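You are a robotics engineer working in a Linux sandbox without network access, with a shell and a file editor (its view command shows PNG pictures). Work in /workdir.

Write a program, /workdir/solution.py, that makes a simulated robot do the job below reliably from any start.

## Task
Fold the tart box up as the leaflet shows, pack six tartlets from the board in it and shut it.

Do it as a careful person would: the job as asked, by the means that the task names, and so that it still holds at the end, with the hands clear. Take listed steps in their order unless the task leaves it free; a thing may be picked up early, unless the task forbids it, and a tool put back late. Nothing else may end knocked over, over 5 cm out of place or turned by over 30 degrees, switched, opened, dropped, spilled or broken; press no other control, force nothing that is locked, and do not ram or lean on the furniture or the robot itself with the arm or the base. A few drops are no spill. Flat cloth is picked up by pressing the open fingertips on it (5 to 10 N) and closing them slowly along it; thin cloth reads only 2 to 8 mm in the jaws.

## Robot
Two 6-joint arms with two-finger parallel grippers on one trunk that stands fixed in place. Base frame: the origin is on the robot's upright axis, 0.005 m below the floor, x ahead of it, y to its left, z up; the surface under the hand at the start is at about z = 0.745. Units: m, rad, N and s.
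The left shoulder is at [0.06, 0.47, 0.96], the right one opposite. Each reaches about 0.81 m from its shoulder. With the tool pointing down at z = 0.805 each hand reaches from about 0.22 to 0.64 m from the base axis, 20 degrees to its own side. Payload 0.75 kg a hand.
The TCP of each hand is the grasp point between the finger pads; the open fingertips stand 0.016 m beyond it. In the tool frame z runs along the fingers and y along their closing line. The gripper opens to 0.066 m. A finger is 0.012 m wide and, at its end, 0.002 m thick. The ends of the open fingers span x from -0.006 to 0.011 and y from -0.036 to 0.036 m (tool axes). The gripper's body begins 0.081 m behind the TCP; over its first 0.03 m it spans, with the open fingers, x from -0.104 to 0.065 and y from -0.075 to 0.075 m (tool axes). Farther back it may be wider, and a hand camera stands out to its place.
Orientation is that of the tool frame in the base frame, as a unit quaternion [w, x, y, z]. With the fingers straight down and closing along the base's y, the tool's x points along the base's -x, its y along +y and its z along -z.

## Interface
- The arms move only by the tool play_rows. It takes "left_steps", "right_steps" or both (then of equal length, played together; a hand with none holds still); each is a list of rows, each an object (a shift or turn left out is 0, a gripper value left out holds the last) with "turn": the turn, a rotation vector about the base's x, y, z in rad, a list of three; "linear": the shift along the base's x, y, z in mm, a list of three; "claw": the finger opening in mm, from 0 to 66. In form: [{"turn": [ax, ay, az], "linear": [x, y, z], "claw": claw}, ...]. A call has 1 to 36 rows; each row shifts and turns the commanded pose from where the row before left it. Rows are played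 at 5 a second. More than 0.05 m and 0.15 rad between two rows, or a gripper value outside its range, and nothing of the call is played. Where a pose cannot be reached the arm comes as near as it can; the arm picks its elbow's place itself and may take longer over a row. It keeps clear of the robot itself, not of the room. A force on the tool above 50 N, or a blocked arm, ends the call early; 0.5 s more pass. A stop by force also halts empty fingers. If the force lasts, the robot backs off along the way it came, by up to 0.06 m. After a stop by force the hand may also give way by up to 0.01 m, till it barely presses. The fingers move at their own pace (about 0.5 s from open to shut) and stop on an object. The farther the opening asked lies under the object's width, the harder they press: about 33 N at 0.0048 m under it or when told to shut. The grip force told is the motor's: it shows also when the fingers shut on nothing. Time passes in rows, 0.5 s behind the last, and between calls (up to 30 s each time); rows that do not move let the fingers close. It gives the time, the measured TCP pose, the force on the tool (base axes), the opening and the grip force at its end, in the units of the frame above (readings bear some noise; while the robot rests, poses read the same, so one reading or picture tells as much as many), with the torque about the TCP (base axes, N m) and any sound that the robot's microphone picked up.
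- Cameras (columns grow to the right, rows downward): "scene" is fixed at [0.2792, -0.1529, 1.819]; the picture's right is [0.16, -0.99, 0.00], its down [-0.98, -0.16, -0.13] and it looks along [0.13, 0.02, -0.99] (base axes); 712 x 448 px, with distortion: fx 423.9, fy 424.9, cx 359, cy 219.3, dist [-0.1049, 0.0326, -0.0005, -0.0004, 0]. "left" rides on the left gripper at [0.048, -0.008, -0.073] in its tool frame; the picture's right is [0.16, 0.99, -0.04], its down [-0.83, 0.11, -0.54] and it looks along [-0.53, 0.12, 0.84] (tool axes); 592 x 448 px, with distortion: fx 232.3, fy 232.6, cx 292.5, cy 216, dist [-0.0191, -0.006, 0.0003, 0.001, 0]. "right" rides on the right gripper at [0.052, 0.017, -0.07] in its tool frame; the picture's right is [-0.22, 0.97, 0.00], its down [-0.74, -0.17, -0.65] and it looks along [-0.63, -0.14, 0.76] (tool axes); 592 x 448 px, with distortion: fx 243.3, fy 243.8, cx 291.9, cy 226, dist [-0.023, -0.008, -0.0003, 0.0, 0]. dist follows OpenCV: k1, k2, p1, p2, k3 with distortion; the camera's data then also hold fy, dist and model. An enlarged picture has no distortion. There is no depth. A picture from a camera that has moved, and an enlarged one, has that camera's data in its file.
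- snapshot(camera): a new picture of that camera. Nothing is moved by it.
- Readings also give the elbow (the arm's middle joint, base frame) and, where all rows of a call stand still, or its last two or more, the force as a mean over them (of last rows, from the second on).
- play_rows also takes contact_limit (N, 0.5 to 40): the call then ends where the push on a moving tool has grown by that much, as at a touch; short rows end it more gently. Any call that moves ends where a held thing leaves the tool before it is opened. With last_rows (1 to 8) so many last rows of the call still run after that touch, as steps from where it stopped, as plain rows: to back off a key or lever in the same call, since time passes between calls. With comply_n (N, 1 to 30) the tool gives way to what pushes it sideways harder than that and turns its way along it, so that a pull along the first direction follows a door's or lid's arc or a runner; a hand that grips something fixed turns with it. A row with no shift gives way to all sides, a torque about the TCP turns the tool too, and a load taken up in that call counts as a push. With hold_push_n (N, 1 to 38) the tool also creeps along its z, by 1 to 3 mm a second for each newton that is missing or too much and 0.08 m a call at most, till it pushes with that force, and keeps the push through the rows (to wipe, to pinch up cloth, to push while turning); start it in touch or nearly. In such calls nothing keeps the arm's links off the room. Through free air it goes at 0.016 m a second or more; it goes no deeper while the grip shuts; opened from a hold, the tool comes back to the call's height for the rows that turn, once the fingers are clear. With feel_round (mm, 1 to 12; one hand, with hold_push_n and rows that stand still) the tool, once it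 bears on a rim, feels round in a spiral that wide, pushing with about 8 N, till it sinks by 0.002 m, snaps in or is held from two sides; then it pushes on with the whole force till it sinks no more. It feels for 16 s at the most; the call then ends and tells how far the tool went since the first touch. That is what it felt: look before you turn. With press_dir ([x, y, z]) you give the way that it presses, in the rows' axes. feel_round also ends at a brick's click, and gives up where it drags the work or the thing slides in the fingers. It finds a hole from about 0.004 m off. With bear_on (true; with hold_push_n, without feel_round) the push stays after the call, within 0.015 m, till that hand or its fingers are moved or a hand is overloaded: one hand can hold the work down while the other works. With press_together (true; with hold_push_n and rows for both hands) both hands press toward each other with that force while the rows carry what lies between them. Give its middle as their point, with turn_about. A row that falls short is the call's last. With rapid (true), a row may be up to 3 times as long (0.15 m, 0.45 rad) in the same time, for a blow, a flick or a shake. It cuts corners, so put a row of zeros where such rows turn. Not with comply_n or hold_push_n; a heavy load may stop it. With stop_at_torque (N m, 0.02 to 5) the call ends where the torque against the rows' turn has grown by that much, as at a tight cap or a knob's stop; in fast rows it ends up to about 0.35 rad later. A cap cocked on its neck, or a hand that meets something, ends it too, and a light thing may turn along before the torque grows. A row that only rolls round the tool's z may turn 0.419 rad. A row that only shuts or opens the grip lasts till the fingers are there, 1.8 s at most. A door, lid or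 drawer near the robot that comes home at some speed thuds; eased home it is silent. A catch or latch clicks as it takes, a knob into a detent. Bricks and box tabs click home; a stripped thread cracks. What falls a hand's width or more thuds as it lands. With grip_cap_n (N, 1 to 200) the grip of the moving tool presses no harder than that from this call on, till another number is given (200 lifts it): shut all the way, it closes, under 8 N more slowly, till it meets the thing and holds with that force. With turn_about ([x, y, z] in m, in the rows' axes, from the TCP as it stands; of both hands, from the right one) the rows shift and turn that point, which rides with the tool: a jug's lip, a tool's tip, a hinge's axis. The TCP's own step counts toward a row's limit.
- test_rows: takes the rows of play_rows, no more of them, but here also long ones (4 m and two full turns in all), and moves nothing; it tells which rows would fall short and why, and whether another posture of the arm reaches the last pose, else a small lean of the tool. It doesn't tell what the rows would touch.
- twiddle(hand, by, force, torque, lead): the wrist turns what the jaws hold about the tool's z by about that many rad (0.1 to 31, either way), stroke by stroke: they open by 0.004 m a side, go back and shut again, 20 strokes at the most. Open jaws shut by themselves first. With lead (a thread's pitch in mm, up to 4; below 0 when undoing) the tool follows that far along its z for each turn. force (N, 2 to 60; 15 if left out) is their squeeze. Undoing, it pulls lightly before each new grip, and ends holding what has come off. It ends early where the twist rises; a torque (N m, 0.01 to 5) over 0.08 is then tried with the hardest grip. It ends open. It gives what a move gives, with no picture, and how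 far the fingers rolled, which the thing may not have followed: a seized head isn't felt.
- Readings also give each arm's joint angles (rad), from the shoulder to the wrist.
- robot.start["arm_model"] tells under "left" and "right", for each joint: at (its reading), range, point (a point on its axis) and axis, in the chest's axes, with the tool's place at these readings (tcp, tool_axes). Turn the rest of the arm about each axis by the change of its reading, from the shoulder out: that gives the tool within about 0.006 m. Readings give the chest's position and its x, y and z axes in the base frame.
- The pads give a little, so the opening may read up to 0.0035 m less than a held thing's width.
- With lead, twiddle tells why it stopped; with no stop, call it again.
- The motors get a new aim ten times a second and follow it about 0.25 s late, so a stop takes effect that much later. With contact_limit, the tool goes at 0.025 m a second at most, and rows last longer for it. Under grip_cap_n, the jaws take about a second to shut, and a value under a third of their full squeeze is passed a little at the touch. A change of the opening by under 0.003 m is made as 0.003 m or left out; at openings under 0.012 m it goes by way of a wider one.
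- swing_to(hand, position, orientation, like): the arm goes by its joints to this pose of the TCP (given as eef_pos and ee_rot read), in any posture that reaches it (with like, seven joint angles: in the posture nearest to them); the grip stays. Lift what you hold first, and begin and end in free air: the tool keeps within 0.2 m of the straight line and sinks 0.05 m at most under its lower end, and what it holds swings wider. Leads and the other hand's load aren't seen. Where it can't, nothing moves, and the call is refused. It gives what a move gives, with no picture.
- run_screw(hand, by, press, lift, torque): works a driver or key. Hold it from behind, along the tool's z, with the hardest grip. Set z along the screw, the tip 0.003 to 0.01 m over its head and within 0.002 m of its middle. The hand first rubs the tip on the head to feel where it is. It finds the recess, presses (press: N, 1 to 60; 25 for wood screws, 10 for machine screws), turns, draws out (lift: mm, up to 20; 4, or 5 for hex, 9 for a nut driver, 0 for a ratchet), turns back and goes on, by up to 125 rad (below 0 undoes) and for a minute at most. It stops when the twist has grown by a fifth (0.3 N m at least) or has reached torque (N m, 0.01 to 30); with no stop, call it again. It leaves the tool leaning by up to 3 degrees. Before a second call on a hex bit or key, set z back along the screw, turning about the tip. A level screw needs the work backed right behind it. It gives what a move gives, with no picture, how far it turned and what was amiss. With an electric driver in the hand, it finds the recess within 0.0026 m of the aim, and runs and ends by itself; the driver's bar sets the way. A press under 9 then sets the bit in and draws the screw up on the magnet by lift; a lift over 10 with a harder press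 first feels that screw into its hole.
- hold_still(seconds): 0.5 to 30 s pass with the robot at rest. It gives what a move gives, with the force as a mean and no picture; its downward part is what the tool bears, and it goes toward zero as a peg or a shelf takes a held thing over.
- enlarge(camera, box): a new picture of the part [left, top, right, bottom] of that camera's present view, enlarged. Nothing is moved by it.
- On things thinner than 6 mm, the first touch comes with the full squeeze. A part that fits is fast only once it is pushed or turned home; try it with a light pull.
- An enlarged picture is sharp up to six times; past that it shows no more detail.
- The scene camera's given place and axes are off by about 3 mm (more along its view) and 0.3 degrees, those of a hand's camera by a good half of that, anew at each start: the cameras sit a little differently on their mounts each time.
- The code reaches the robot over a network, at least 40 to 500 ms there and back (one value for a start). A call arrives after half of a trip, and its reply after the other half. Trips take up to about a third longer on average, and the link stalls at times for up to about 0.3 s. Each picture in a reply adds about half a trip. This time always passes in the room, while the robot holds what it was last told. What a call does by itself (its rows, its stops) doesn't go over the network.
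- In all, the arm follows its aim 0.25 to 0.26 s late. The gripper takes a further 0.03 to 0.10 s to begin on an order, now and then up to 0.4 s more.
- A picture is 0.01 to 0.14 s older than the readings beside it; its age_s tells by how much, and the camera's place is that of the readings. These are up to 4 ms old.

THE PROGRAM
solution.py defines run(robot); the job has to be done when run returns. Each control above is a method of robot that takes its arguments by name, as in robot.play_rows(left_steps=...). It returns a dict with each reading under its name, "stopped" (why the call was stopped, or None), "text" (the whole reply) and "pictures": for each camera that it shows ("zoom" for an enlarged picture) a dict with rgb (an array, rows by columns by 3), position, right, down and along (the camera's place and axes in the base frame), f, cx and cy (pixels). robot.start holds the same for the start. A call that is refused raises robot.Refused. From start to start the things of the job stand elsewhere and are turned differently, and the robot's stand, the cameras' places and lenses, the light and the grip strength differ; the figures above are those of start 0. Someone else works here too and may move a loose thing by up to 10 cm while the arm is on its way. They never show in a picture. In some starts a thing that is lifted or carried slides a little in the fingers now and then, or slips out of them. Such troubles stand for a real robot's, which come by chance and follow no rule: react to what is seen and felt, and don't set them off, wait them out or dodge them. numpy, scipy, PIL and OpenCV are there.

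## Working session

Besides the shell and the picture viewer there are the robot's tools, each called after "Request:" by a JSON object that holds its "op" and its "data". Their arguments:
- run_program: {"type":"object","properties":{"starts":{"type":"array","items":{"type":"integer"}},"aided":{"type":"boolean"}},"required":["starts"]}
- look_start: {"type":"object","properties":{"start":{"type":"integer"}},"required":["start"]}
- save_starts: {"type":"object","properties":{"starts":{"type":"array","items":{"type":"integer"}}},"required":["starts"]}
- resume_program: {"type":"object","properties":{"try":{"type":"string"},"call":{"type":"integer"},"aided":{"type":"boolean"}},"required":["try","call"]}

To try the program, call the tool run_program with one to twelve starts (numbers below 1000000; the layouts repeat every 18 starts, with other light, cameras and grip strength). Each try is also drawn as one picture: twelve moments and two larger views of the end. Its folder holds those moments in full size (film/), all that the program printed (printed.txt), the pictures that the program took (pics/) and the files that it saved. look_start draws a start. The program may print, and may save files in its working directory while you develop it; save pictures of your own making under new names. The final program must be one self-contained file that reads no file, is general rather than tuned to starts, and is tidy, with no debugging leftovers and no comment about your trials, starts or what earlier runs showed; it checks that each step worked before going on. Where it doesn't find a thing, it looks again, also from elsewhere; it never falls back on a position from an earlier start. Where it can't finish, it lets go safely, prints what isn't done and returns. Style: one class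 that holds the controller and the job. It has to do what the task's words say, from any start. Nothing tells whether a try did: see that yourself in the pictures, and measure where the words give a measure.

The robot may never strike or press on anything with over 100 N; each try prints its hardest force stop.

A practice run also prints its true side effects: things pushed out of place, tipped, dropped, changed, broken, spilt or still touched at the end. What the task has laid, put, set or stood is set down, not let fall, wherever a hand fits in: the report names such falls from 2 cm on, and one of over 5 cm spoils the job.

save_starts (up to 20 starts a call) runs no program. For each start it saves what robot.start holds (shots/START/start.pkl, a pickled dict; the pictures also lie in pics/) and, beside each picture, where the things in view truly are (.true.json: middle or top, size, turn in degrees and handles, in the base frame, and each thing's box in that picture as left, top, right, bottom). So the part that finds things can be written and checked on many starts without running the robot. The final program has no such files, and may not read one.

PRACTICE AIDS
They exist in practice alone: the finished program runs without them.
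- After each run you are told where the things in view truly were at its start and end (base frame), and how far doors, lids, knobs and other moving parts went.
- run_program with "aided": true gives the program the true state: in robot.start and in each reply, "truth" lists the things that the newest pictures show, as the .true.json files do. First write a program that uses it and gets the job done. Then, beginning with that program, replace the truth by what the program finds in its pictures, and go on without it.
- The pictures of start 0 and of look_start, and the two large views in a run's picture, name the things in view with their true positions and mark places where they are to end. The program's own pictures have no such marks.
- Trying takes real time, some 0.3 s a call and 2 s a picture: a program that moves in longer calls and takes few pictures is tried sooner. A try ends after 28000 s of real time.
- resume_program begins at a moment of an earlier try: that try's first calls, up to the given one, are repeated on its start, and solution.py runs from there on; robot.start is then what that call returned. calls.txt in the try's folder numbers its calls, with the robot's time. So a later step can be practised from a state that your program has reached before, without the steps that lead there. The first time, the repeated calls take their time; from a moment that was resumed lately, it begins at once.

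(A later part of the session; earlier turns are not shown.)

```bash
cd /workdir && cat src/a_head.py src/c_ctl.py
```

```text
"""Fold the tart box, pack six tartlets in it and shut it."""
import re

import cv2
import numpy as np
from scipy.spatial.transform import Rotation


def vec(*values):
    return np.array(values, float)


def unit(v):
    v = np.asarray(v, float)
    return v / (np.linalg.norm(v, axis=-1, keepdims=True) + 1e-12)


def sin(degrees):
    return np.sin(np.radians(degrees))


def cos(degrees):
    return np.cos(np.radians(degrees))


def bearing(v):
    return np.degrees(np.arctan2(v[1], v[0]))


def turn(rotation_vector):
    return cv2.Rodrigues(np.asarray(rotation_vector, float))[0]


def about(axis, degrees):
    return turn(np.radians(degrees) * np.asarray(axis, float))


def rotvec(matrix):
    return Rotation.from_matrix(matrix).as_rotvec()


def tool_axes(along, closing):
    """The tool's orientation from the way its fingers point and the line they close on."""
    z = unit(along)
    y = unit(closing - z * (closing @ z))
    return np.c_[np.cross(y, z), y, z]


X, Y, Z = np.eye(3)
HANDS = ("left", "right")

# The arms. All lengths in this program are in mm.
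SHOULDER = {"left": vec(60, 470, 960), "right": vec(60, -470, 960)}
JOINT_SIGN = {"left": vec(-1, 1, 1, -1, 1, -1), "right": np.ones(6)}
UPPER_ARM, FOREARM, HAND, ELBOW_CRANK = 305.85, 300.0, 199.8, 0.196
JOINT_LOW = vec(-3.054, -1.815, 0.26, -3.054, 0.26, -3.054)      # elbow and wrist stay short of straight
JOINT_HIGH = vec(3.054, 1.22, 3.106, 3.054, 2.199, 3.054)
JOINT_STICTION = vec(3.8, 12.5, 8.5, 3, 2.5, 5) / 1000          # rad
JOINT_STIFFNESS = vec(90, 235, 220, 70, 130, 25) * 1000         # N mm / rad


def forward(hand, q):
    """The TCP's place and axes, and the Jacobian of its place and turn."""
    swivel = turn(Z * q[0])
    elbow = SHOULDER[hand] + swivel @ turn(Y * (q[1] + ELBOW_CRANK)) @ Z * UPPER_ARM
    forearm = swivel @ turn(Y * (q[1] + q[2])) @ turn(Z * q[3])
    wrist = elbow + forearm[:, 2] * FOREARM
    axes = forearm @ turn(Y * q[4]) @ turn(Z * q[5])
    tcp = wrist + axes[:, 2] * HAND
    spins = np.array([Z, swivel[:, 1], swivel[:, 1], forearm[:, 2], forearm[:, 1], axes[:, 2]])
    pivots = np.array([SHOULDER[hand], SHOULDER[hand], elbow, wrist, wrist, wrist])
    return tcp, axes, spins, pivots


def inverse(hand, tcp, axes):
    """The joint angles for a TCP pose, or None beyond the arm's length."""
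    wrist = tcp - axes[:, 2] * HAND - SHOULDER[hand]
    c = (wrist @ wrist - UPPER_ARM ** 2 - FOREARM ** 2) / (2 * UPPER_ARM * FOREARM)
    if abs(c) > 1:
        return None
    bend = np.arccos(c)
    swivel = np.arctan2(wrist[1], wrist[0])
    lift = np.arctan2(np.hypot(*wrist[:2]), wrist[2]) - np.arctan2(FOREARM * np.sin(bend), UPPER_ARM + FOREARM * c)
    m = (turn(Z * swivel) @ turn(Y * (lift + bend))).T @ axes
    return vec(swivel, lift - ELBOW_CRANK, bend + ELBOW_CRANK, np.arctan2(m[1, 2], m[0, 2]),
               np.arccos(np.clip(m[2, 2], -1, 1)), np.arctan2(m[2, 1], -m[2, 0]))


# The blank, laid flat: x runs across it, y from the front wall to the lid, and the origin is under the
# middle of the base. Each panel: its parent, the way out over its crease, the crease's distance, its corners.
CARD = 3.2


def strip(near_half, near, far_half, far):
    return [(-near_half, near), (near_half, near), (far_half, far), (-far_half, far)]


PANELS = {
    "base": (None, Y, 0, strip(96.5, -86.5, 96.5, 86.5)),
    "front wall": ("base", -Y, 86.5, strip(98.1, -86.5, 98.1, -133.5)),
    "wall top": ("front wall", -Y, 133.5, strip(93.8, -133.5, 93.5, -140.5)),
    "inner wall": ("wall top", -Y, 140.5, strip(93.5, -140.5, 90.8, -185.3)),
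    "back wall": ("base", Y, 86.5, strip(96.6, 86.5, 96.6, 134.3)),
    "lid": ("back wall", Y, 134.3, strip(92.7, 134.3, 92.7, 297)),
    "lid flap": ("lid", Y, 297, strip(87.6, 297, 75.3, 336)),
}
SIDES = {-1: "left", 1: "right"}
for _sign, _side in SIDES.items():
    for _name, _parent, _out, _crease, _corners in (
            ("side", "base", X * _sign, 96.5, [(96.5, -83.5), (143.7, -83.5), (143.7, 83.5), (96.5, 83.5)]),
            ("front ear", _side + " side", -Y, 83.3, [(100.3, -83.3), (100.3, -143), (131.4, -143), (141.7, -123.2), (141.7, -83.3)]),
            ("back ear", _side + " side", Y, 83.3, [(100.3, 83.3), (100.3, 138), (131.5, 138), (141.7, 117.8), (141.7, 83.3)]),
            ("tab", "inner wall", -Y, 185.3, [(35.5, -185.3), (38, -188.3), (68.5, -188.3), (71, -185.3)]),
            ("lid wing", "lid", X * _sign, 92.7, [(92.7, 138), (107, 146.7), (115, 155), (123.3, 167.5), (131.3, 183.5),
                                                 (131.3, 275), (92.7, 290.5)])):
        PANELS[_side + " " + _name] = (_parent, _out, _crease, [(x * _sign, y) for x, y in _corners])
SIDE_WALLS = ("left side", "right side")
CREASES = [name for name in PANELS if name != "base" and not name.endswith("tab")]


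def rest_angle(folded):
    """What is left of a fold when the card has sprung back."""
    return 0.63 * (folded - 12)


def panel_frames(angles):
    """For each panel, the turn and shift that take it from the flat blank to the box with these crease angles."""
    frames = {"base": (np.eye(3), np.zeros(3))}
    for name, (parent, out, crease, _) in list(PANELS.items())[1:]:
        axes, shift = frames[parent]
        if angles.get(name):
            fold, pivot = about(vec(out[1], -out[0], 0), angles[name]), out * crease + Z * CARD / 2
            axes, shift = axes @ fold, shift + axes @ (pivot - fold @ pivot)
        frames[name] = axes, shift
    return frames


def panel_edges(corners):
    """Start, end and outward normal of each edge of a convex panel, halfway through the card."""
    start = np.c_[corners, np.full(len(corners), CARD / 2)]
    end = np.roll(start, -1, 0)
    out = unit(np.cross(end - start, Z))
    return start, end, out * np.sign(((start - start.mean(0)) * out).sum(1))[:, None]


def rim_points(spacing=4.0):
    """Points along all panels' edges: panel number, place and outward normal."""
    found = []
    for number, panel in enumerate(PANELS.values()):
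        for a, b, out in zip(*panel_edges(panel[3])):
            count = int(np.linalg.norm(b - a) / spacing) - 1
            found += [(number, a + (b - a) * (k + 1) / (count + 1), out) for k in range(count)]
    return [np.array(column) for column in zip(*found)]


RIM_PANEL, RIM_POINT, RIM_OUT = rim_points()


class Trouble(Exception):
    """A step did not go as it should."""


def gravity_sag(hand, q):
    """How far each joint gives under the arm's weight."""
    _, axes, spins, pivots = forward(hand, q)
    links = (unit(pivots[2] - pivots[1]), unit(pivots[3] - pivots[2]), axes[:, 2])
    gives = (vec(0, 13, 0, 0, 0, 0), vec(0, 9, 10, 0, 0, 0), vec(0, 3, 3, 6, 6, 0))
    return (sum(spins @ np.cross(link, -Z) * give for link, give in zip(links, gives)) + vec(0, 0, 3, 0, 2, 0)) / 1000


def waypoint(at, axes, claw, finger=0, gap=None, push=(0, 0, 0), speed=20.0):
    """A fingertip (finger -1 or 1, 0 for midway) at a place, pushing with a force, reached at `speed` mm a row."""
    tip = vec(3, finger * ((claw if gap is None else gap) / 2 + 1), 16)
    return dict(tcp=at - axes @ tip, axes=axes, tip=tip, claw=float(claw), push=np.asarray(push, float), speed=speed)


def backed(point, by, claw):
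    return dict(point, tcp=point["tcp"] - point["axes"][:, 2] * by, claw=claw, push=np.zeros(3), speed=20.0)


def shifted(point, by, **changes):
    return dict(point, tcp=point["tcp"] + by, **changes)


def taking(point, opening):
    """The way in to pinch something at a waypoint."""
    return [backed(point, 50, opening), backed(point, 0, opening)] + [backed(point, 0, 0)] * 4


def leaving(point):
    """The way to ease a pinch and draw back."""
    return [backed(point, 0, claw) for claw in (0, 8, 14, 24, 24)] + [backed(point, 45, 24)]


def pinching(way, opening):
    return taking(way[0], opening) + way + leaving(way[-1])


BOARD, TARTLET_HEIGHT, TARTLET_RADIUS, FILLING_RADIUS = 12.0, 22.0, 25.0, 20.5
TARTLET_GRIP = 44.0     # the opening at which the fingers hold a tartlet without denting it
SEATS = np.array([(x, y, CARD) for x in (0, 56, -56) for y in (-31, 33)])
PLINTH_EDGE, PLINTH_TOP = 181.0, 875.0
BEYOND_REACH = 1000.0
HARDEST_PUSH = 41.0     # N, as the motors feel it
HAND_HULL = np.array([(x, y, z) for x, half, z in ((3, 36, 16), (-25, 70, -75), (25, 70, -75), (-25, 70, -115), (25, 70, -115),
                                                   (-115, 25, -100), (-115, 25, -145), (50, 25, -70), (-30, 35, -200), (30, 35, -200))
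                      for y in (-half, half)], float)
HAND_BALLS = np.array([(3, 0, 0, 20), (0, -25, -45, 35), (0, 25, -45, 35), (0, -55, -95, 32), (0, 0, -95, 35), (0, 55, -95, 32),
                       (-85, 0, -122, 38), (57, 0, -78, 28), (0, 0, -150, 48), (0, 0, -200, 48)], float)
PARKED = {"left": vec(240, 660, 980), "right": vec(260, -520, 980)}
LANE = (300.0, 410.0)
ARM_ERRORS = vec(*[2.5] * 6, 8, 8, 8, 1.5, 1.5, 1.5, 0.2, 0.2, 0.2)
CELL = 4.0
GRID = np.dstack(np.meshgrid(np.arange(60, 900, CELL), np.arange(-600, 1000, CELL), indexing="ij"))


def on_grid(image, places):
    cells = np.clip(np.round((places[..., :2] - GRID[0, 0]) / CELL).astype(int), 0, np.array(image.shape[:2]) - 1)
    return image[cells[..., 0], cells[..., 1]]


def depth_in(mask):
    return CELL * cv2.distanceTransform(mask.astype(np.uint8), cv2.DIST_L2, 5)


def on_boxes(boxes, x, y):
    """Where a point of the box lies on the table, for each of several places of the box."""
    c, s = cos(boxes[:, 2]), sin(boxes[:, 2])
    return boxes[:, :2] + np.c_[x * c - y * s, x * s + y * c]


def finger_room(point, posts):
    """How far the fingers are from upright posts (x, y, top, radius)."""
    skin = np.array([(3 + (5.5 + 0.39 * up) * across, side * (point["claw"] / 2 + 2 + 0.36 * up), 16 - up)
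                     for up in (0, 7, 14, 26, 38, 50) for across in (-1, 0, 1) for side in (-1, 1)])
    away = (point["tcp"] + skin @ point["axes"].T)[:, None] - posts[:, :3]
    return np.maximum(np.linalg.norm(away[..., :2], axis=2) - posts[:, 3], away[..., 2]).min()


def hand_balls(way):
    return np.array([point["tcp"] + HAND_BALLS[:, :3] @ point["axes"].T for point in way])


def room_between(left, right):
    return (np.linalg.norm(left[:, None, :, None] - right[None, :, None], axis=-1) - HAND_BALLS[:, 3:] - HAND_BALLS[:, 3]).min()


class TartBoxJob:
    def __init__(self, robot):
        self.robot = robot
        self.reading = robot.start
        self.errors = {hand: np.zeros(15) for hand in HANDS}    # joint zeros, base shift, camera shift and turn
        self.commanded = {hand: self.read_pose(hand) for hand in HANDS}
        self.wanted = {hand: self.pose(hand) for hand in HANDS}
        self.claw = {hand: None for hand in HANDS}
        self.push = {hand: np.zeros(3) for hand in HANDS}
        self.lead = {hand: np.outer((1, -1), JOINT_STICTION) for hand in HANDS}    # of the command, going up and down
        self.heading = {hand: np.zeros(6) for hand in HANDS}
        self.clicks = 0
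        self.table = 745.0
        self.box = np.zeros(3)                                  # x, y, yaw
        self.angles = dict.fromkeys(CREASES, 0.0)
        self.heights = np.zeros(GRID.shape[:2])                 # of what else stands on the table

    # ---- Arms

    def call(self, control, **arguments):
        reply = getattr(self.robot, control)(**arguments)
        if "left_eef_pos" in reply:
            self.reading = reply
            self.clicks += "".join(re.findall("heard.*", reply["text"])).count("click")
        return reply

    def read_pose(self, hand):
        w, x, y, z = self.reading[hand + "_ee_rot"]
        return np.array(self.reading[hand + "_eef_pos"]) * 1000, Rotation.from_quat([x, y, z, w]).as_matrix()

    def motors(self, hand):
        coarse = np.delete(self.reading[hand + "_joint angles"], 2) * JOINT_SIGN[hand]
        fine = inverse(hand, *self.read_pose(hand))
        return fine if fine is not None and abs(fine - coarse).max() < 0.02 else coarse

    def pose(self, hand, motors=None, errors=None):
        """Where the TCP truly is."""
        errors = self.errors[hand] if errors is None else errors
        tcp, axes = forward(hand, (self.motors(hand) if motors is None else motors) + np.radians(errors[:6]))[:2]
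        return tcp + errors[6:9], axes

    def gap(self, hand):
        return float(np.clip(self.reading[hand + "_finger_gap"] * 1000, 0, 66))

    def joints(self, hand, tcp, axes, margin=0.0):
        """The motor angles that truly give this pose, or None where the arm can't take it."""
        q = inverse(hand, tcp - self.errors[hand][6:9], axes)
        if q is None:
            return None
        q = q - np.radians(self.errors[hand][:6])
        return q if (q > JOINT_LOW + margin).all() and (q < JOINT_HIGH - margin).all() else None

    def shortfall(self, hand, point, margin=0.0):
        """How much too near the plinth or the things on the table the hand comes at a waypoint."""
        q = self.joints(hand, point["tcp"], point["axes"], margin)
        if q is None:
            return BEYOND_REACH
        tcp, axes = self.command(hand, q, point["push"])
        hull = point["tcp"] + HAND_HULL @ point["axes"].T
        both = np.r_[hull, tcp + HAND_HULL @ axes.T]
        plinth = np.minimum(PLINTH_EDGE + 40 * margin - both[:, 0], PLINTH_TOP - both[:, 2])
        things = self.table + 5 + 60 * margin + on_grid(self.heights, hull[2:]) - hull[2:, 2]
        return max(plinth.max(), things.max() / 3, 0.0)

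    def can_reach(self, hand, point, margin=0.15):
        return not self.shortfall(hand, point, margin)

    def effort(self, hand, way):
        """How awkward a way is: out of reach, near the arm's limits, much leaning, or much turning of the wrist."""
        shortfall = max(self.shortfall(hand, point) for point in way)
        if shortfall == BEYOND_REACH:
            return 20 * BEYOND_REACH
        swings = abs(np.diff([self.motors(hand)] + [self.joints(hand, point["tcp"], point["axes"]) for point in way], axis=0))
        if (swings[1:] > 1.5).any():
            return 10 * BEYOND_REACH
        tight = not all(self.can_reach(hand, point) for point in way)
        lean = sum(np.hypot(*point["axes"][:2, 2]) for point in (way[0], way[-1]))
        return 100 * bool(shortfall) + 20 * (shortfall + tight + lean) + 3 * swings[0].max()

    def best_ways(self, keep_clear=(), **choices):
        """Of several ways for one hand or both: those of least effort that keep the hands apart."""
        ways = [choices.get(hand) or [[dict(tcp=self.wanted[hand][0], axes=self.wanted[hand][1], push=self.push[hand])]] for hand in HANDS]
        cost = np.add.outer(*([self.effort(hand, way) for way in own] for hand, own in zip(HANDS, ways)))
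        room = np.array([[room_between(left, right) for right in map(hand_balls, ways[1])]
                         for left in (hand_balls([*way, *keep_clear]) for way in ways[0])])
        best = np.unravel_index((cost + np.interp(room, (-100, 0, 25, 70), (3000, 110, 22, 0))).argmin(), cost.shape)
        if cost[best] > 100 or room[best] < 10: print("plan", round(cost[best]), round(room[best]))  # DEV
        chosen = [own[k] for hand, own, k in zip(HANDS, ways, best) if hand in choices]
        return chosen if len(chosen) > 1 else chosen[0]

    def command(self, hand, q, push):
        """The pose to command so that the joints come to q, allowing for their sag, their friction and the push wanted."""
        lead = (self.lead[hand] * (1 + np.outer((1, -1), self.heading[hand]))).mean(0)
        if push.any():
            tcp, _, spins, pivots = forward(hand, q)
            levers, force = np.cross(spins, tcp - pivots), np.linalg.norm(push)
            friction = np.linalg.solve(np.c_[levers, spins], lead * JOINT_STIFFNESS)[:3] @ push / force
            lead = lead + levers @ push * np.clip((HARDEST_PUSH - friction) / force, 0.5, 1) / JOINT_STIFFNESS
        return forward(hand, np.clip(q - gravity_sag(hand, q) + lead, JOINT_LOW + 0.01, JOINT_HIGH - 0.03))[:2]

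    def play(self, commands, options):
        """Play as many of the commands (for each hand: place, axes, opening) as one call takes. Returns the rest, and why it stopped."""
        rows, done = {hand + "_steps": [] for hand in commands[0]}, []
        for number, command in enumerate(commands):
            steps = {hand: (tcp - self.commanded[hand][0], rotvec(axes @ self.commanded[hand][1].T)) for hand, (tcp, axes, _) in command.items()}
            count = int(max(max(np.linalg.norm(shift) / 49, np.linalg.norm(spin) / 0.148) for shift, spin in steps.values())) + 1
            if len(done) + count > 36:
                break
            for hand, (tcp, axes, claw) in command.items():
                row = {"linear": list(steps[hand][0] / count), "turn": list(steps[hand][1] / count)}
                rows[hand + "_steps"] += [row if claw in (None, self.claw[hand]) else dict(row, claw=claw)] + [row] * (count - 1)
                self.commanded[hand], self.claw[hand] = (tcp, axes), claw
            done += [number] * count
        reply = self.call("play_rows", **rows, **options)
        why = "an arm fell short" if "out of reach" in reply["text"] else reply["stopped"]
        if not why:
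            return commands[done[-1] + 1:], None
        for hand in commands[0]:
            self.wake(hand)
        row = re.search(r"stopped in row (\d+)", reply["text"])
        return commands[done[:int(row[1]) if row else None][-1]:], why

    def path(self, hand, way):
        """Joint angles, opening and push, row by row. A waypoint with no speed is reached by the joints' own way."""
        (tcp, axes), push = self.wanted[hand], self.push[hand]
        q = self.joints(hand, tcp, axes)
        steps = [(self.motors(hand) if q is None else q, self.claw[hand], push)]
        for point in way:
            begin, q0 = tcp + axes @ point["tip"], steps[-1][0]
            shift, spin = point["tcp"] + point["axes"] @ point["tip"] - begin, rotvec(point["axes"] @ axes.T)
            q1 = self.joints(hand, point["tcp"], point["axes"])
            if q1 is None:
                raise Trouble(f"the {hand} arm can't reach there")
            if point["speed"]:
                count = int(max(np.linalg.norm(shift) / point["speed"], np.linalg.norm(spin) / 0.1)) + 1
            else:
                count = int(max(np.linalg.norm(shift) / 40, np.linalg.norm(spin) / 0.13, abs(q1 - q0).max() / 0.18)) + 1
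            eased = point is way[-1] and np.linalg.norm(shift) > 8 * count
            for part in np.r_[1:count, [count - 0.4, count - 0.1] if eased else [], count] / count:
                now = turn(spin * part) @ axes
                q = self.joints(hand, begin + shift * part - now @ point["tip"], now) if point["speed"] else q0 + (q1 - q0) * part
                if q is None or abs(q - steps[-1][0]).max() > 1:
                    raise Trouble(f"the {hand} arm can't follow that way")
                steps.append((q, point["claw"], push + (point["push"] - push) * part))
            tcp, axes, push = point["tcp"], point["axes"], point["push"]
        return steps

    def move(self, left=(), right=(), carrying=False, **options):
        """Take one hand or both through waypoints."""
        ways = {hand: list(way) for hand, way in zip(HANDS, (left, right)) if len(way)}
        paths = {hand: self.path(hand, way) for hand, way in ways.items()}
        tracks = {hand: [] for hand in ways}
        for hand, path in paths.items():
            if path[-1][1] != path[-2][1]:
                path.append(path[-1])
            # The fingers answer a row sooner than the arm does, so they are told a row later.
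            for (q_before, claw, _), (q, _, push) in zip(path, path[1:]):
                self.heading[hand] = np.clip(self.heading[hand] + (q - q_before) / 0.002, -1, 1)
                tracks[hand].append((*self.command(hand, q, push), claw))
            last = ways[hand][-1]
            self.wanted[hand], self.push[hand] = (last["tcp"], last["axes"]), last["push"]
        commands = [{hand: track[min(k, len(track) - 1)] for hand, track in tracks.items()} for k in range(max(map(len, tracks.values())))]
        stops = 0
        while commands:
            commands, why = self.play(commands, options)
            stops += bool(why)
            # Card that parts from a finger while it is being folded stops a call too; the fold then goes on.
            if why and (carrying or stops > 4 or "left the tool" not in why):
                for hand in ways:
                    self.wanted[hand], self.push[hand] = self.pose(hand), np.zeros(3)
                raise Trouble(why)

    def settle(self, hand, way, within=1.5, **options):
        """Move through free air, then nudge the joints that friction has left off their aim."""
        for _ in range(4):
            self.move(**{hand: way}, **options)
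            off = self.joints(hand, *self.wanted[hand]) - self.motors(hand)
            heading, usual = self.heading[hand], np.outer((1, -1), JOINT_STICTION)
            learnt = np.array([heading == 1, heading == -1]) * off * np.where(off * heading > 0, 0.7, 0.4)
            self.lead[hand] = np.clip(self.lead[hand] + learnt, usual - 0.012, usual + 0.012)
            if np.linalg.norm(self.pose(hand)[0] - self.wanted[hand][0]) < within:
                return
            self.heading[hand], way = np.where(abs(off) > 0.001, np.sign(off), 0), way[-1:]

    def here(self, hand):
        tcp, axes = self.wanted[hand]
        return waypoint(tcp + axes @ vec(3, 0, 16), axes, self.gap(hand) if self.claw[hand] is None else self.claw[hand])

    def aloft(self, hand, point):
        """The waypoint raised clear of the box, and drawn towards the shoulder as far as the arm needs it."""
        top = max(place_points(panel_frames(self.angles), RIM_PANEL, RIM_POINT)[:, 2].max(), 50) + 35
        tcp = point["tcp"] + Z * max(self.table + top - (point["tcp"] + HAND_HULL @ point["axes"].T)[:, 2].min(), 0)
        for back in range(0, 100, 8):
            nearer = tcp + unit((SHOULDER[hand] - tcp + HAND * point["axes"][:, 2]) * (1, 1, 0)) * back
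            if self.joints(hand, nearer, point["axes"]) is not None:
                return dict(point, tcp=nearer, push=np.zeros(3), speed=0)
        return dict(point, speed=0)

    def route(self, hand, point):
        """The way to a waypoint over everything that lies on the table."""
        ends = [self.aloft(hand, self.here(hand)), self.aloft(hand, point)]
        first, last = (self.joints(hand, end["tcp"], end["axes"]) for end in ends)
        if first is None or last is None:
            return [ends[1], dict(point, speed=0)]
        middle = [self.pose(hand, q) for q in np.linspace(first, last, int(abs(last - first).max() / 0.7) + 2)[1:-1]]
        return [ends[0], *(self.aloft(hand, dict(ends[1], tcp=tcp, axes=axes)) for tcp, axes in middle), ends[1], dict(point, speed=0)]

    def travel(self, hand, point):
        self.move(**{hand: self.route(hand, point) + [point]})

    def approach(self, hand, way, within=2.5):
        """Come to rest at the second waypoint of a way, by way of the first."""
        self.lead[hand] = np.outer((1, -1), JOINT_STICTION)
        self.settle(hand, self.route(hand, way[0]) + [dict(way[1], speed=20)], within, grip_cap_n=200)

    def follow(self, hand, way, within=2.5):
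        self.approach(hand, way, within)
        self.move(**{hand: way[2:]})

    def park(self, *hands):
        self.move(**{hand: self.route(hand, waypoint(PARKED[hand], tool_axes(-Z, Y), 66)) for hand in hands})

    def wake(self, hand):
        """Make the arm's commanded pose a known one, which holds it where it is."""
        self.heading[hand], self.claw[hand] = np.zeros(6), None
        tcp, axes = self.commanded[hand] = self.command(hand, self.motors(hand), np.zeros(3))
        x, y, z, w = Rotation.from_matrix(axes).as_quat()
        try:
            self.call("swing_to", hand=hand, position=list(tcp / 1000), orientation=[w, x, y, z], like=list(self.reading[hand + "_joint angles"]))
        except self.robot.Refused as e:
            print("REFUSED", e)  # DEV
            self.commanded[hand] = self.read_pose(hand)
```

```bash
cd /workdir && cat src/b_vis.py src/d_see.py src/e_plan.py src/f_flap.py
```

```text
def project(picture, points):
    """Pixels of points given in the camera's own axes."""
    depth = np.maximum(points[..., 2], 1)
    x, y = points[..., 0] / depth, points[..., 1] / depth
    k = picture.get("dist", np.zeros(5))
    r2 = np.minimum(x * x + y * y, 4)
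    radial = 1 + r2 * (k[0] + r2 * (k[1] + r2 * k[4]))
    x, y = (x * radial + 2 * k[2] * x * y + k[3] * (r2 + 2 * x * x),
            y * radial + 2 * k[3] * x * y + k[2] * (r2 + 2 * y * y))
    return np.stack([picture["cx"] + picture["f"] * x, picture["cy"] + picture.get("fy", picture["f"]) * y], -1)


def sample(image, pixels):
    pixels = pixels.astype(np.float32)
    return cv2.remap(image, pixels[..., 0], pixels[..., 1], cv2.INTER_LINEAR)


def greenness(colours):
    return np.log((colours[..., 1] + 8) / (colours[..., 0] + 8))


def yellowness(colours):
    return (colours[..., :2].min(-1) - colours[..., 2]) / (colours[..., :2].max(-1) + 20)


def place_points(frames, panel, points):
    axes, shifts = (np.array(column) for column in zip(*frames.values()))
    return np.einsum("nij,nj->ni", axes[panel], points) + shifts[panel]


def meets_box(frames, eye, rays):
    """Which of the rays from the eye (box frame) meet the box."""
    hit = np.zeros(len(rays), bool)
    for name, (axes, shift) in frames.items():
        start, _, out = panel_edges(PANELS[name][3])
        origin, ways = (eye - shift) @ axes, rays @ axes
        for level in (0, CARD / 2, CARD):
            at = origin + ways * ((level - origin[2]) / (ways[:, 2] + 1e-9))[:, None]
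            hit |= (at @ out.T - (start * out).sum(1) < 0.2).all(1)
    return hit


def match_outline(picture, eye, axes, angles, reach):
    """Look, within `reach` pixels of the box's expected outline, for where card borders on table.

    eye and axes are the camera's, in the box frame. Returns the outline's points (panel, flat place), the pixels and
    normals found for them, and how many points that should have shown were missed.
    """
    frames = panel_frames(angles)
    turned = np.array([frame[0] for frame in frames.values()])[RIM_PANEL]
    middle = place_points(frames, RIM_PANEL, RIM_POINT)
    out = np.einsum("nij,nj->ni", turned, RIM_OUT)
    across = unit(np.cross(middle - eye, np.cross(out, turned[:, :, 2])))
    across *= np.sign((across * out).sum(1))[:, None]
    flat = RIM_POINT + Z * CARD / 2 * np.sign((across * turned[:, :, 2]).sum(1))[:, None]
    rays = place_points(frames, RIM_PANEL, flat) - eye
    far = np.linalg.norm(rays, axis=1)[:, None]
    pixel = project(picture, rays @ axes)
    height, width = picture["rgb"].shape[:2]
    keep = (rays @ axes[:, 2] > 0.5 * far[:, 0]) & (pixel > 4).all(1) & (pixel < (width - 5, height - 5)).all(1)
    for step in (2, 5):
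        keep[keep] = ~meets_box(frames, eye, (rays + across * far * step / picture["f"])[keep])
    if keep.sum() < 5:
        return None
    tangent = unit(project(picture, (rays + np.cross(out, turned[:, :, 2])) @ axes) - pixel)
    normal = np.c_[tangent[:, 1], -tangent[:, 0]]
    normal *= np.sign(((project(picture, (rays + across) @ axes) - pixel) * normal).sum(1))[:, None]
    pixel, normal = pixel[keep], normal[keep]

    steps = np.arange(-reach - 4, reach + 4.1, 0.5)
    colours = sample(picture["smooth"], pixel[:, None] + normal[:, None] * steps[:, None])
    band = cv2.blur(colours, (5, 1))
    inner, outer = band[:, 2:-14], band[:, 14:-2]
    level = np.percentile(colours[..., 1], 90)
    rise = greenness(outer) - greenness(inner)
    valid = (rise > 0.07) & (inner[..., 1] > 0.42 * level) & (inner[..., 0] > 0.8 * outer[..., 0]) & (outer[..., 1] > 0.25 * level)
    if valid.any():
        valid &= greenness(inner) > np.median(greenness(inner)[valid]) - 0.13
    white = cv2.GaussianBlur(colours[..., 0] - 0.5 * colours[..., 1], (5, 1), 1)
    fall = (white[:, 6:-10] - white[:, 10:-6]) / (inner[..., 1] + 20)
    best = np.clip((fall * valid).argmax(1), 1, fall.shape[1] - 2)
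    rows = np.arange(len(best))
    a, b, c = fall[rows, best - 1], fall[rows, best], fall[rows, best + 1]
    found = valid[rows, best] & (b >= np.maximum(a, c)) & (b > 0.02)
    offset = steps[best + 8] + 0.25 * (a - c) / np.minimum(a - 2 * b + c, -1e-9)
    missed = ~found & (colours[:, len(steps) // 2 - 8:len(steps) // 2 + 9, 1].min(1) > 0.42 * level)
    return dict(panel=RIM_PANEL[keep][found], flat=flat[keep][found], normal=normal[found],
                pixel=(pixel + normal * offset[:, None])[found], missed=RIM_PANEL[keep][missed])


def outline_errors(picture, eye, axes, angles, match):
    points = place_points(panel_frames(angles), match["panel"], match["flat"])
    return ((project(picture, (points - eye) @ axes) - match["pixel"]) * match["normal"]).sum(1)


def fit_outline(pictures, model, start, spread, reaches, prior=None):
    """Adjust parameters till the box's outline fits the pictures.

    model(parameters, picture) gives the camera's place and axes in the box frame, and the crease angles. `spread` is
    how far each parameter may be from `prior`. Returns the parameters, their spread afterwards, and for each panel the
    number of outline points that fit and that don't.
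    """
    x = np.array(start, float)
    prior = x.copy() if prior is None else prior
    normal_matrix = np.eye(len(x))
    for reach in reaches:
        matches = [(picture, match_outline(picture, *model(x, picture), reach)) for picture in pictures]
        matches = [(picture, match) for picture, match in matches if match]

        def errors(p):
            return np.concatenate([[]] + [outline_errors(picture, *model(p, picture), match) for picture, match in matches])

        error = errors(x)
        slope = np.array([(errors(x + step * 1e-3) - error) * 1e3 for step in np.diag(spread)]).T
        for scale in (reach, reach / 2, reach / 3, reach / 4):
            weight = 1 / (1 + (error / scale) ** 2) ** 2 / max(1, reach / 4) ** 2
            normal_matrix = slope.T @ (slope * weight[:, None]) + np.eye(len(x))
            change = -np.linalg.solve(normal_matrix, slope.T @ (weight * error) + (x - prior) / spread)
            x, error = x + change * spread, error + slope @ change
    panel, missed = (np.concatenate([[]] + [match[key] for _, match in matches]).astype(int) for key in ("panel", "missed"))
    close = abs(errors(x)) < 1.5
    fit_outline.last = matches, errors(x)  # DEV
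    good, bad = (np.bincount(p, minlength=len(PANELS)) for p in (panel[close], np.r_[panel[~close], missed]))
    return x, spread * np.sqrt(np.diag(np.linalg.inv(normal_matrix))), good, bad

    # ---- Seeing

    def picture(self, camera, reply=None):
        pictures = (reply or self.call("snapshot", camera=camera))["pictures"]
        picture = dict(pictures.get("zoom") or pictures[camera], camera=camera)
        picture["smooth"] = cv2.GaussianBlur(picture["rgb"].astype(np.float32), (0, 0), 0.7)
        eye, axes = np.array(picture["position"]) * 1000, np.c_[picture["right"], picture["down"], picture["along"]]
        if camera in HANDS:
            tcp, tool = self.read_pose(camera)
            picture["motors"], eye, axes = self.motors(camera), (eye - tcp) @ tool, tool.T @ axes
        picture["mount"] = eye, axes
        return picture

    def close_up(self, places, margin):
        """An enlarged scene picture of some places and their surroundings."""
        whole = self.overview
        eye, axes = self.camera(whole)
        pixels = project(whole, (places - eye) @ axes)
        margin *= whole["f"] / (eye[2] - self.table)
        box = np.clip([pixels.min(0) - margin, pixels.max(0) + margin], 0, whole["rgb"].shape[1::-1])
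        return self.picture("scene", self.call("enlarge", camera="scene", box=box.astype(int).ravel().tolist()))

    def camera(self, picture, errors=None):
        """The true place and axes of the camera that took a picture."""
        eye, axes = picture["mount"]
        if picture["camera"] not in HANDS:
            return eye, axes
        errors = self.errors[picture["camera"]] if errors is None else errors
        tcp, tool = self.pose(picture["camera"], picture["motors"], errors)
        return tcp + tool @ (eye + errors[9:12]), tool @ turn(np.radians(errors[12:])) @ axes

    def box_frame(self, box=None):
        x, y, yaw = self.box if box is None else box
        return vec(x, y, self.table), about(Z, yaw)

    def box_outline(self):
        origin, axes = self.box_frame()
        return origin + place_points(panel_frames(self.angles), RIM_PANEL, RIM_POINT) @ axes.T

    def seen_from_box(self, camera, box=None):
        origin, axes = self.box_frame(box)
        return (camera[0] - origin) @ axes, axes.T @ camera[1]

    def top_view(self, picture, height=0.0, grid=GRID):
        """The picture laid onto a grid of places, at a height over the table."""
        eye, axes = self.camera(picture)
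        points = (np.dstack([grid, np.full(grid.shape[:2], self.table + height)]) - eye) @ axes
        return sample(picture["smooth"], project(picture, points)) * (points[..., 2:] > 0.5 * np.linalg.norm(points, axis=2)[..., None])

    def table_and_card(self, picture):
        """Which cells of GRID show bare table, and which show something white."""
        view = self.top_view(picture)
        green, light = greenness(view), view[..., 1]
        middle = (abs(GRID - (470, 200)) < (200, 500)).all(2) & (light > 60)
        table_green = np.percentile(green[middle], 85)
        table_light = np.median(light[middle & (abs(green - table_green) < 0.04)])
        bright = middle & (light > table_light) & (green < table_green - 0.08) & (green > table_green - 0.4)
        card_green = np.median(green[bright]) if bright.any() else table_green - 0.25
        share = (green - card_green) / (table_green - card_green)
        return (share > 0.55) & (light > 0.45 * table_light), (abs(share) < 0.45) & (light > 0.75 * table_light)

    def search_box(self, picture, yaws):
        """The place and yaw at which the box's plan best covers something white with table around it."""
        table, card = (mask.astype(np.float32) for mask in self.table_and_card(picture))
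        frames, best = panel_frames(self.angles), (-np.inf, None)
        for yaw in yaws:
            shape = np.zeros((191, 191), np.float32)
            for name, (axes, shift) in frames.items():
                corners = (panel_edges(PANELS[name][3])[0] @ axes.T + shift) @ about(Z, yaw).T
                cv2.fillConvexPoly(shape, np.round(corners[:, 1::-1] / CELL + 95).astype(np.int32), 1)
            border = cv2.dilate(shape, np.ones((9, 9))) - shape
            score = sum(cv2.filter2D(image, -1, kernel, borderType=cv2.BORDER_CONSTANT)
                        for image, kernel in ((0.3 * card - 2 * table, shape), (table - 3 * card, border)))
            if score.max() > best[0]:
                best = score.max(), vec(*GRID[np.unravel_index(score.argmax(), score.shape)], yaw)
        return best[1]

    def find_blank(self):
        """Find the flat blank; its known size also gives the table's height."""
        def model(x, picture):
            eye, axes = self.seen_from_box(self.camera(picture), x[:3])
            return eye - Z * x[3], axes, {}

        whole = self.overview = self.picture("scene")
        self.box = self.search_box(whole, np.arange(-180, 180, 3))
        for enlarged in (False, True):
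            picture = self.close_up(self.box_outline(), 25) if enlarged else whole
            x, _, good, bad = fit_outline([picture], model, np.r_[self.box, 0], vec(15, 15, 4, 8), (8, 5, 3, 2))
            self.box, self.table = x[:3], self.table + x[3]
        print("blank", self.box, round(self.table, 1), good.sum(), bad.sum())  # DEV
        return whole

    def calibration_views(self, hand, count):
        """Poses from which the hand's camera sees the blank, picked to tell the most about the arm's errors."""
        origin, box_axes = self.box_frame()
        marks = origin + RIM_POINT[(abs(RIM_POINT[:, :2] - (0, 75)) > (120, 255)).any(1)][::5] @ box_axes.T
        picture, random, options = self.picture(hand, self.robot.start), np.random.default_rng(0), []
        for _ in range(6000):
            at = vec(random.uniform(*LANE), origin[1] + random.uniform(-330, 330), self.table + random.uniform(100, 170))
            along = unit(origin + box_axes @ vec(random.uniform(-90, 90), random.uniform(-170, 300), 0) - at - Z * 90)
            point = waypoint(at, tool_axes(along, about(Z, random.uniform(0, 360))[0]), 66, speed=0)
            if along[2] > -cos(42) or at[0] - 200 * along[0] > LANE[1] + 50 or not self.can_reach(hand, point, 0.3):
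                continue
            picture["motors"] = self.joints(hand, point["tcp"], point["axes"])
            cameras = [self.camera(picture, errors) for errors in np.r_[np.zeros((1, 15)), np.diag(ARM_ERRORS) / 100]]
            pixels = np.array([project(picture, (marks - eye) @ axes) for eye, axes in cameras])
            shown = (abs(pixels[0] - (296, 105)) < (270, 85)).all(1) & (unit(marks - cameras[0][0]) @ cameras[0][1][:, 2] > 0.6)
            if shown.sum() >= 14:
                slope = (pixels[1:] - pixels[0])[:, shown].reshape(15, -1) * 100 / np.sqrt(shown.sum())
                options.append((slope @ slope.T, picture["motors"], point))
            if len(options) == 150:
                break
        known, chosen = np.eye(15), []
        for _ in range(min(count, len(options))):
            chosen.append(options.pop(int(np.argmax([np.linalg.slogdet(known + option[0])[1] for option in options]))))
            known += chosen[-1][0]
        q = self.motors(hand)
        while chosen:
            _, q, point = chosen.pop(int(np.argmin([abs(option[1] - q).max() for option in chosen])))
            yield point

    def calibrate(self, hand, count):
        """Learn the arm's errors from pictures of the flat blank."""
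        def model(errors, picture):
            return *self.seen_from_box(self.camera(picture, errors)), {}

        pictures = []
        for point in list(self.calibration_views(hand, count)):
            self.travel(hand, point)
            pictures.append(self.picture(hand))
        errors, spread, good, bad = fit_outline(pictures, model, self.errors[hand], ARM_ERRORS, (40, 30, 20, 12, 6, 3, 3), np.zeros(15))
        self.errors[hand] = errors
        self.wanted[hand] = self.pose(hand)
        print(hand, errors.round(2), good.sum(), bad.sum())  # DEV

    def at(self, place, along, closing, claw, box=None, push=(0, 0, 0), **more):
        """A waypoint given in the box's frame."""
        origin, axes = self.box_frame(box)
        return waypoint(origin + axes @ place, axes @ tool_axes(along, closing), claw, push=axes @ push, **more)

    def look(self, loose=(), hands=(), shift=8.0):
        """Correct the box's place, and the angles of the loose creases (name: how far each may be off)."""
        loose = dict(loose)

        def model(x, picture):
            return *self.seen_from_box(self.camera(picture), x[:3]), {**self.angles, **dict(zip(loose, x[3:]))}

        start = np.r_[self.box, [self.angles[name] for name in loose]]
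        pictures = [self.close_up(self.box_outline(), 40)] + [self.picture(hand) for hand in hands]
        x, spread, good, bad = fit_outline(pictures, model, start, vec(shift, shift, shift / 4, *loose.values()), (30, 20, 12, 8, 4, 3))
        self.box = x[:3]
        self.angles.update(zip(loose, x[3:]))
        return spread, good, bad

    # ---- Where on the table the box is worked on

    def map_table(self, picture):
        """Note the table's top, the board, and what else stands about."""
        def cleaned(mask):
            mask = cv2.morphologyEx(mask.astype(np.uint8), cv2.MORPH_OPEN, np.ones((3, 3)))
            return cv2.morphologyEx(mask, cv2.MORPH_CLOSE, np.ones((9, 9)))

        def filled(cells):
            return cv2.fillConvexPoly(np.zeros(GRID.shape[:2], np.uint8), cv2.convexHull(np.round(cells).astype(np.int32)), 1)

        def largest(mask):
            outlines = cv2.findContours(cleaned(mask), cv2.RETR_EXTERNAL, cv2.CHAIN_APPROX_SIMPLE)[0]
            if not outlines:
                raise Trouble("the table or the board is not to be seen")
            return filled(max(outlines, key=cv2.contourArea))

        view, (table, white) = self.top_view(picture), self.table_and_card(picture)
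        own = filled((self.box_outline()[:, :2] - GRID[0, 0])[:, ::-1] / CELL)
        self.support = largest(table | own)
        self.board = largest(self.support & (view[..., 0] > 1.35 * view[..., 2] + 5) & ~table & ~white & (1 - own))
        tall = cleaned(white & self.support & (1 - cv2.dilate(own | self.board, np.ones((5, 5)))))
        self.heights = np.minimum(tall * 10 + 2.2 * depth_in(tall), 270) + self.board * (BOARD + TARTLET_HEIGHT)
        self.room = depth_in(self.heights == 0) - depth_in(self.heights > 0)

    def clearance(self, boxes):
        """How far the box, as it is now, would be from other things at each of these places."""
        outline = place_points(panel_frames(self.angles), RIM_PANEL, RIM_POINT)[:, :2].astype(np.float32)
        corners = cv2.convexHull(outline)[:, 0]
        points = [a + (b - a) * part for a, b in zip(corners, np.roll(corners, 1, 0)) for part in np.arange(0, 1, 25 / np.linalg.norm(b - a))]
        return np.min([on_grid(self.room, on_boxes(boxes, *point)) for point in points], 0)

    def work_place(self, stage):
        """The best place for the box at a stage of the job; where it lies now, if that is nearly as good."""
        boxes = np.stack(np.meshgrid(np.arange(320, 460, 4), np.arange(-60, 400, 4), np.arange(-20, 21, 2.5)), -1).reshape(-1, 3)
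        boxes = np.r_[[self.box], boxes]

        def beyond(hand, reach, x, y):
            return np.linalg.norm(on_boxes(boxes, x, y) - SHOULDER[hand][:2], axis=1) - reach

        def too_near(x, *ys):
            return 2 * (PLINTH_EDGE + self.errors["left"][6] + 25 - np.max([on_boxes(boxes, x, y)[:, 0] for y in ys], 0))

        shortfalls = {
            "side": [too_near(-189, -45, 45), beyond("left", 550, 100, 0)],
            "front": [too_near(-184, -126), too_near(-170, 45), 12 - on_grid(self.room, on_boxes(boxes, -68, -215)),
                      0.5 * beyond("right", 695, -68, -66), beyond("left", 570, 100, -126)],
            "back": [too_near(-184, 121), 0.5 * beyond("right", 670, -96, -53), beyond("left", 550, 100, 0)],
            "right lid wing": [too_near(-90, 290), beyond("left", 530, 130, 230)],
            "left lid wing": [too_near(-174, 205, 250), beyond("left", 530, 130, 230)],
            "packed": [too_near(-172, -110), 0.1 * beyond("right", 570, 56, 32), beyond("left", 560, -96, 45)],
        }
        shortfalls = [shortfall for part in stage for shortfall in shortfalls[part]] + [2 * (20 - self.clearance(boxes))]
        shortfalls += [50 - 50 * on_grid(self.support, on_boxes(boxes, -85, y)) for y in (-80, 80, 260)]
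        cost = (np.maximum(shortfalls, 0) ** 2).sum(0) + 0.3 * boxes[:, 2] ** 2 + 0.02 * np.linalg.norm(boxes - self.box, axis=1)
        return boxes[cost.argmin()] if cost[0] > cost.min() + 120 else self.box

    def slide_way(self, goal):
        """The places through which the box gets to the goal with the most room to spare."""
        count = int(max(np.linalg.norm((goal - self.box)[:2]) / 12, abs(goal - self.box)[2] / 2.5)) + 2
        bows = [vec(x, y, 0) for x in range(-60, 61, 20) for y in range(-60, 61, 20)]
        ways = np.linspace(self.box, goal, count) + np.array([np.outer(sin(np.linspace(0, 180, count)), bow) for bow in bows])
        squeeze = np.maximum(20 - self.clearance(ways.reshape(-1, 3)), 0).reshape(len(bows), -1)
        return ways[((squeeze ** 2).mean(1) + 0.3 * np.linalg.norm(bows, axis=1)).argmin()]

    # ---- Folding a flap with one hand: one finger holds the card down inside the crease, the other works the flap

    def rolled(self, flap, roll):
        """The way the fingers point and close when the hand is rolled over a crease."""
        out = flap["out"]
        along = (out * sin(roll) - Z * cos(roll)) * cos(flap["skew"]) + np.cross(out, Z) * sin(flap["skew"])
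        return along, flap["sense"] * (out * cos(roll) + Z * sin(roll))

    def straddle(self, flap, inside, height, roll, gap, claw=None, press=0.0, pull=0.0, **more):
        """The holding fingertip `inside` the crease, with the hand rolled so that the other finger rises."""
        return self.at(flap["crease"] - flap["out"] * inside + Z * height, *self.rolled(flap, roll), gap if claw is None else claw,
                       finger=-flap["sense"], gap=gap, push=-press * Z - pull * flap["out"], **more)

    def flaps(self, name):
        """The places along a flap's crease, and the turns of the hand, at which it can be worked."""
        _, out, crease, corners = PANELS[name]
        corners, lengthwise = np.c_[corners, np.zeros(len(corners))], abs(np.cross(out, Z))
        edge = corners[corners @ out > (corners @ out).max() - 1] @ lengthwise
        return [dict(name=name, out=out, length=(corners @ out).max() - crease, sense=sense, skew=skew, aside=abs(aside),
                     crease=out * crease + lengthwise * (edge.mean() + aside * np.ptp(edge)))
                for aside in (0, 0.27, -0.27) for sense in (1, -1) for skew in (0, 12, -12, 24, -24)]

    def flap(self, name):
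        """The handiest way for the left hand to straddle a flap's crease."""
        def effort(flap):
            way = [self.straddle(flap, 63.5 - flap["length"] + roll / 4, CARD, roll, 66 - roll, press=30, pull=4) for roll in range(0, 43, 7)]
            return min(self.effort("left", way), self.effort("left", way[:-1]) + 100) + 30 * flap["aside"]

        return min((dict(flap, effort=effort(flap)) for flap in self.flaps(name)), key=lambda flap: flap["effort"])

    def hover(self, flap):
        below = self.straddle(flap, 16, 0, 0, 66)
        ahead = unit((below["tcp"] - SHOULDER["left"]) * (1, 1, 0))
        for lean in (0, 10, 20, 30):
            along = ahead * sin(lean) - Z * cos(lean)
            point = waypoint(below["tcp"] - along * 150, tool_axes(along, below["axes"][:, 1]), 66, speed=0)
            if self.can_reach("left", point):
                break
        self.travel("left", point)

    def hold_down(self, flap, inside, roll, press):
        self.approach("left", [self.straddle(flap, inside, height, roll, 66) for height in (75, 10)])
        self.move([self.straddle(flap, inside, CARD, roll, 66, press=press * k / 3, pull=k, speed=5) for k in range(4)])
        tcp, axes = self.pose("left")
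        self.errors["left"][8] -= 0.6 * np.clip((tcp + axes @ vec(3, -34 * flap["sense"], 16))[2] - self.table - CARD, -4, 4)

    def easing(self, flap, inside, roll, press):
        """The way to let a flap spring back slowly."""
        return [self.straddle(flap, inside, CARD, roll, gap, press=press) for gap in np.r_[np.arange(self.gap("left") + 4, 64, 6), 66]]

    def lift_off(self, flap, inside, roll):
        self.move([self.straddle(flap, inside, CARD, roll, 66, press=12), self.straddle(flap, inside, 8, roll, 66),
                   self.straddle(flap, inside, 12, 0, 66), self.straddle(flap, min(inside, 25), 60, 0, 66)])

    def pry(self, flap, enough, squeeze=17, pull=7, dip=2.3, press=30):
        """Pinch the flap's edge and roll the hand, so that friction lifts it; then again, with a deeper hold each time."""
        length, name = flap["length"], flap["name"]
        inside = 63.5 - length * cos(self.angles[name]) - 2 * sin(self.angles[name])

        def roll_and_gap(angle, depth):
            edge = vec(inside + length * cos(angle), length * sin(angle) - 2.7)
            gap = np.sqrt(max(edge @ edge - depth ** 2, 1))
            return bearing(edge) - bearing((gap, depth)), gap - 1

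        self.hold_down(flap, inside, -dip, press)
        for _ in range(4):
            depth = max(length * sin(self.angles[name]) - 0.7, 0)
            steps = [(*roll_and_gap(angle, depth), angle) for angle in np.arange(self.angles[name], 115, 4)]
            gap = steps[0][1]
            self.move([self.straddle(flap, inside, CARD, -dip, gap, gap - 12, press, pull - 1)] * 6, grip_cap_n=squeeze if depth < 6 else 12)
            steps = [(roll, gap, angle) for roll, gap, angle in steps[1:]
                     if roll < 33 + min(depth, 8) and (roll < 15 or self.can_reach("left", self.straddle(flap, inside, CARD, roll, gap), 0.02))]
            self.move([self.straddle(flap, inside, CARD, roll, gap, max(gap - 12, 0), press + 4, pull + 1) for roll, gap, _ in steps])
            roll, gap, angle = steps[-1]
            held = self.reading["left_grip_force"] > 4
            self.move(self.easing(flap, inside, roll, press) + [self.straddle(flap, inside, CARD, 0, 66, press=press)] * held)
            if not held:
                break
            self.angles[name], roll = rest_angle(angle - 4), 0
            if self.angles[name] > enough + 3:
                break
        self.lift_off(flap, inside, roll)

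    def bend(self, flap, end, press=28):
        """Close the fingers on a flap that is off the table, roll the hand on over it, and let it come back slowly."""
        length, angle = flap["length"], self.angles[flap["name"]]
        inside = min(60 - length * cos(angle), 45)
        steps = [(0, 66, angle)]
        for a in np.arange(angle, end, 0.5):
            face = np.linspace(0, length, 100)[:, None] * vec(cos(a), sin(a)) + vec(inside + 1.6 * sin(a), -2 - 1.6 * cos(a))
            if a < 138:
                roll = np.clip((a - 65) * 0.75, 0, 42)
                touched = np.argmax(face @ vec(cos(roll), sin(roll)) * (face @ vec(-sin(roll), cos(roll)) >= 0))
            else:
                roll = bearing(face[touched])
            gap = min(face[touched] @ vec(cos(roll), sin(roll)) - 1, steps[-1][1])
            if steps[-1][1] - gap >= 3 or abs(roll - steps[-1][0]) > 4 or a >= end - 0.5:
                steps.append((roll, gap, a))
        steps = [step for step in steps if not step[0] or self.can_reach("left", self.straddle(flap, inside, CARD, *step[:2]), 0.02)]
        end = steps[-1][2]
        self.hold_down(flap, inside, 0, press)
        self.move([self.straddle(flap, inside, CARD, roll, gap, None, press, np.interp(a, (30, 120, 150), (2, 5, 0))) for roll, gap, a in steps],
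                  grip_cap_n=200)
        rest = self.angles[flap["name"]] = rest_angle(end)
        back = [step for step in steps[::-1] if step[2] > rest - 15]
        self.move([self.straddle(flap, inside, CARD, roll, gap, None, press) for roll, gap, _ in back])
        self.move(self.easing(flap, inside, back[-1][0], press))
        self.lift_off(flap, inside, back[-1][0])

    def on_wall(self, flap, angle, up, box=None, **more):
        """The fingertips shut on a standing flap, `up` from its crease."""
        out, roll = flap["out"], np.clip(angle - 90, 0, 50)
        return self.at(flap["crease"] + Z * CARD / 2 + (out * cos(angle) + Z * sin(angle)) * up, *self.rolled(flap, roll), 0, box, **more)

    def crease(self, name, end=152, press=24):
        """Take a standing side by its top and press it over."""
        angle, rest = self.angles[name], rest_angle(end - 16)
        angles = np.r_[np.arange(angle, end, 5), end, np.arange(end, rest, -4)]
        self.follow("left", self.best_ways(left=[
            pinching([self.on_wall(flap, a, 35, push=-Z * np.interp(a, (85, 100, 145), (0, 5, press))) for a in angles], 44)
            for flap in self.flaps(name) if not flap["aside"]]))
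        self.angles[name] = rest
        self.park("left")
        self.look({name: 10})

    def carry(self, *stage):
        """Slide the box by one of its sides to where the next stage is best done."""
        def sliding(flap):
            angle = self.angles[flap["name"]]
            return pinching([self.on_wall(flap, a, 26, box) for a, box in ((angle, self.box), *((90, box) for box in boxes), (angle, goal))], 48)

        goal = self.work_place(stage)
        if goal is self.box:
            return
        print("goal", stage, goal, self.clearance(goal[None]))  # DEV
        boxes = self.slide_way(goal)
        self.follow("left", self.best_ways(left=[sliding(flap) for name in SIDE_WALLS if self.angles[name] > 40 for flap in self.flaps(name)]))
        self.box = goal
        self.park("left")
        self.look()

    def raise_flap(self, name, enough=42):
        for _ in range(4):
            flap = self.flap(name)
            self.hover(flap)
            self.look({name: 15}, ["left"])
            if self.angles[name] > enough:
                return
            self.pry(flap, enough)
        raise Trouble(f"the {name} won't come up")
```

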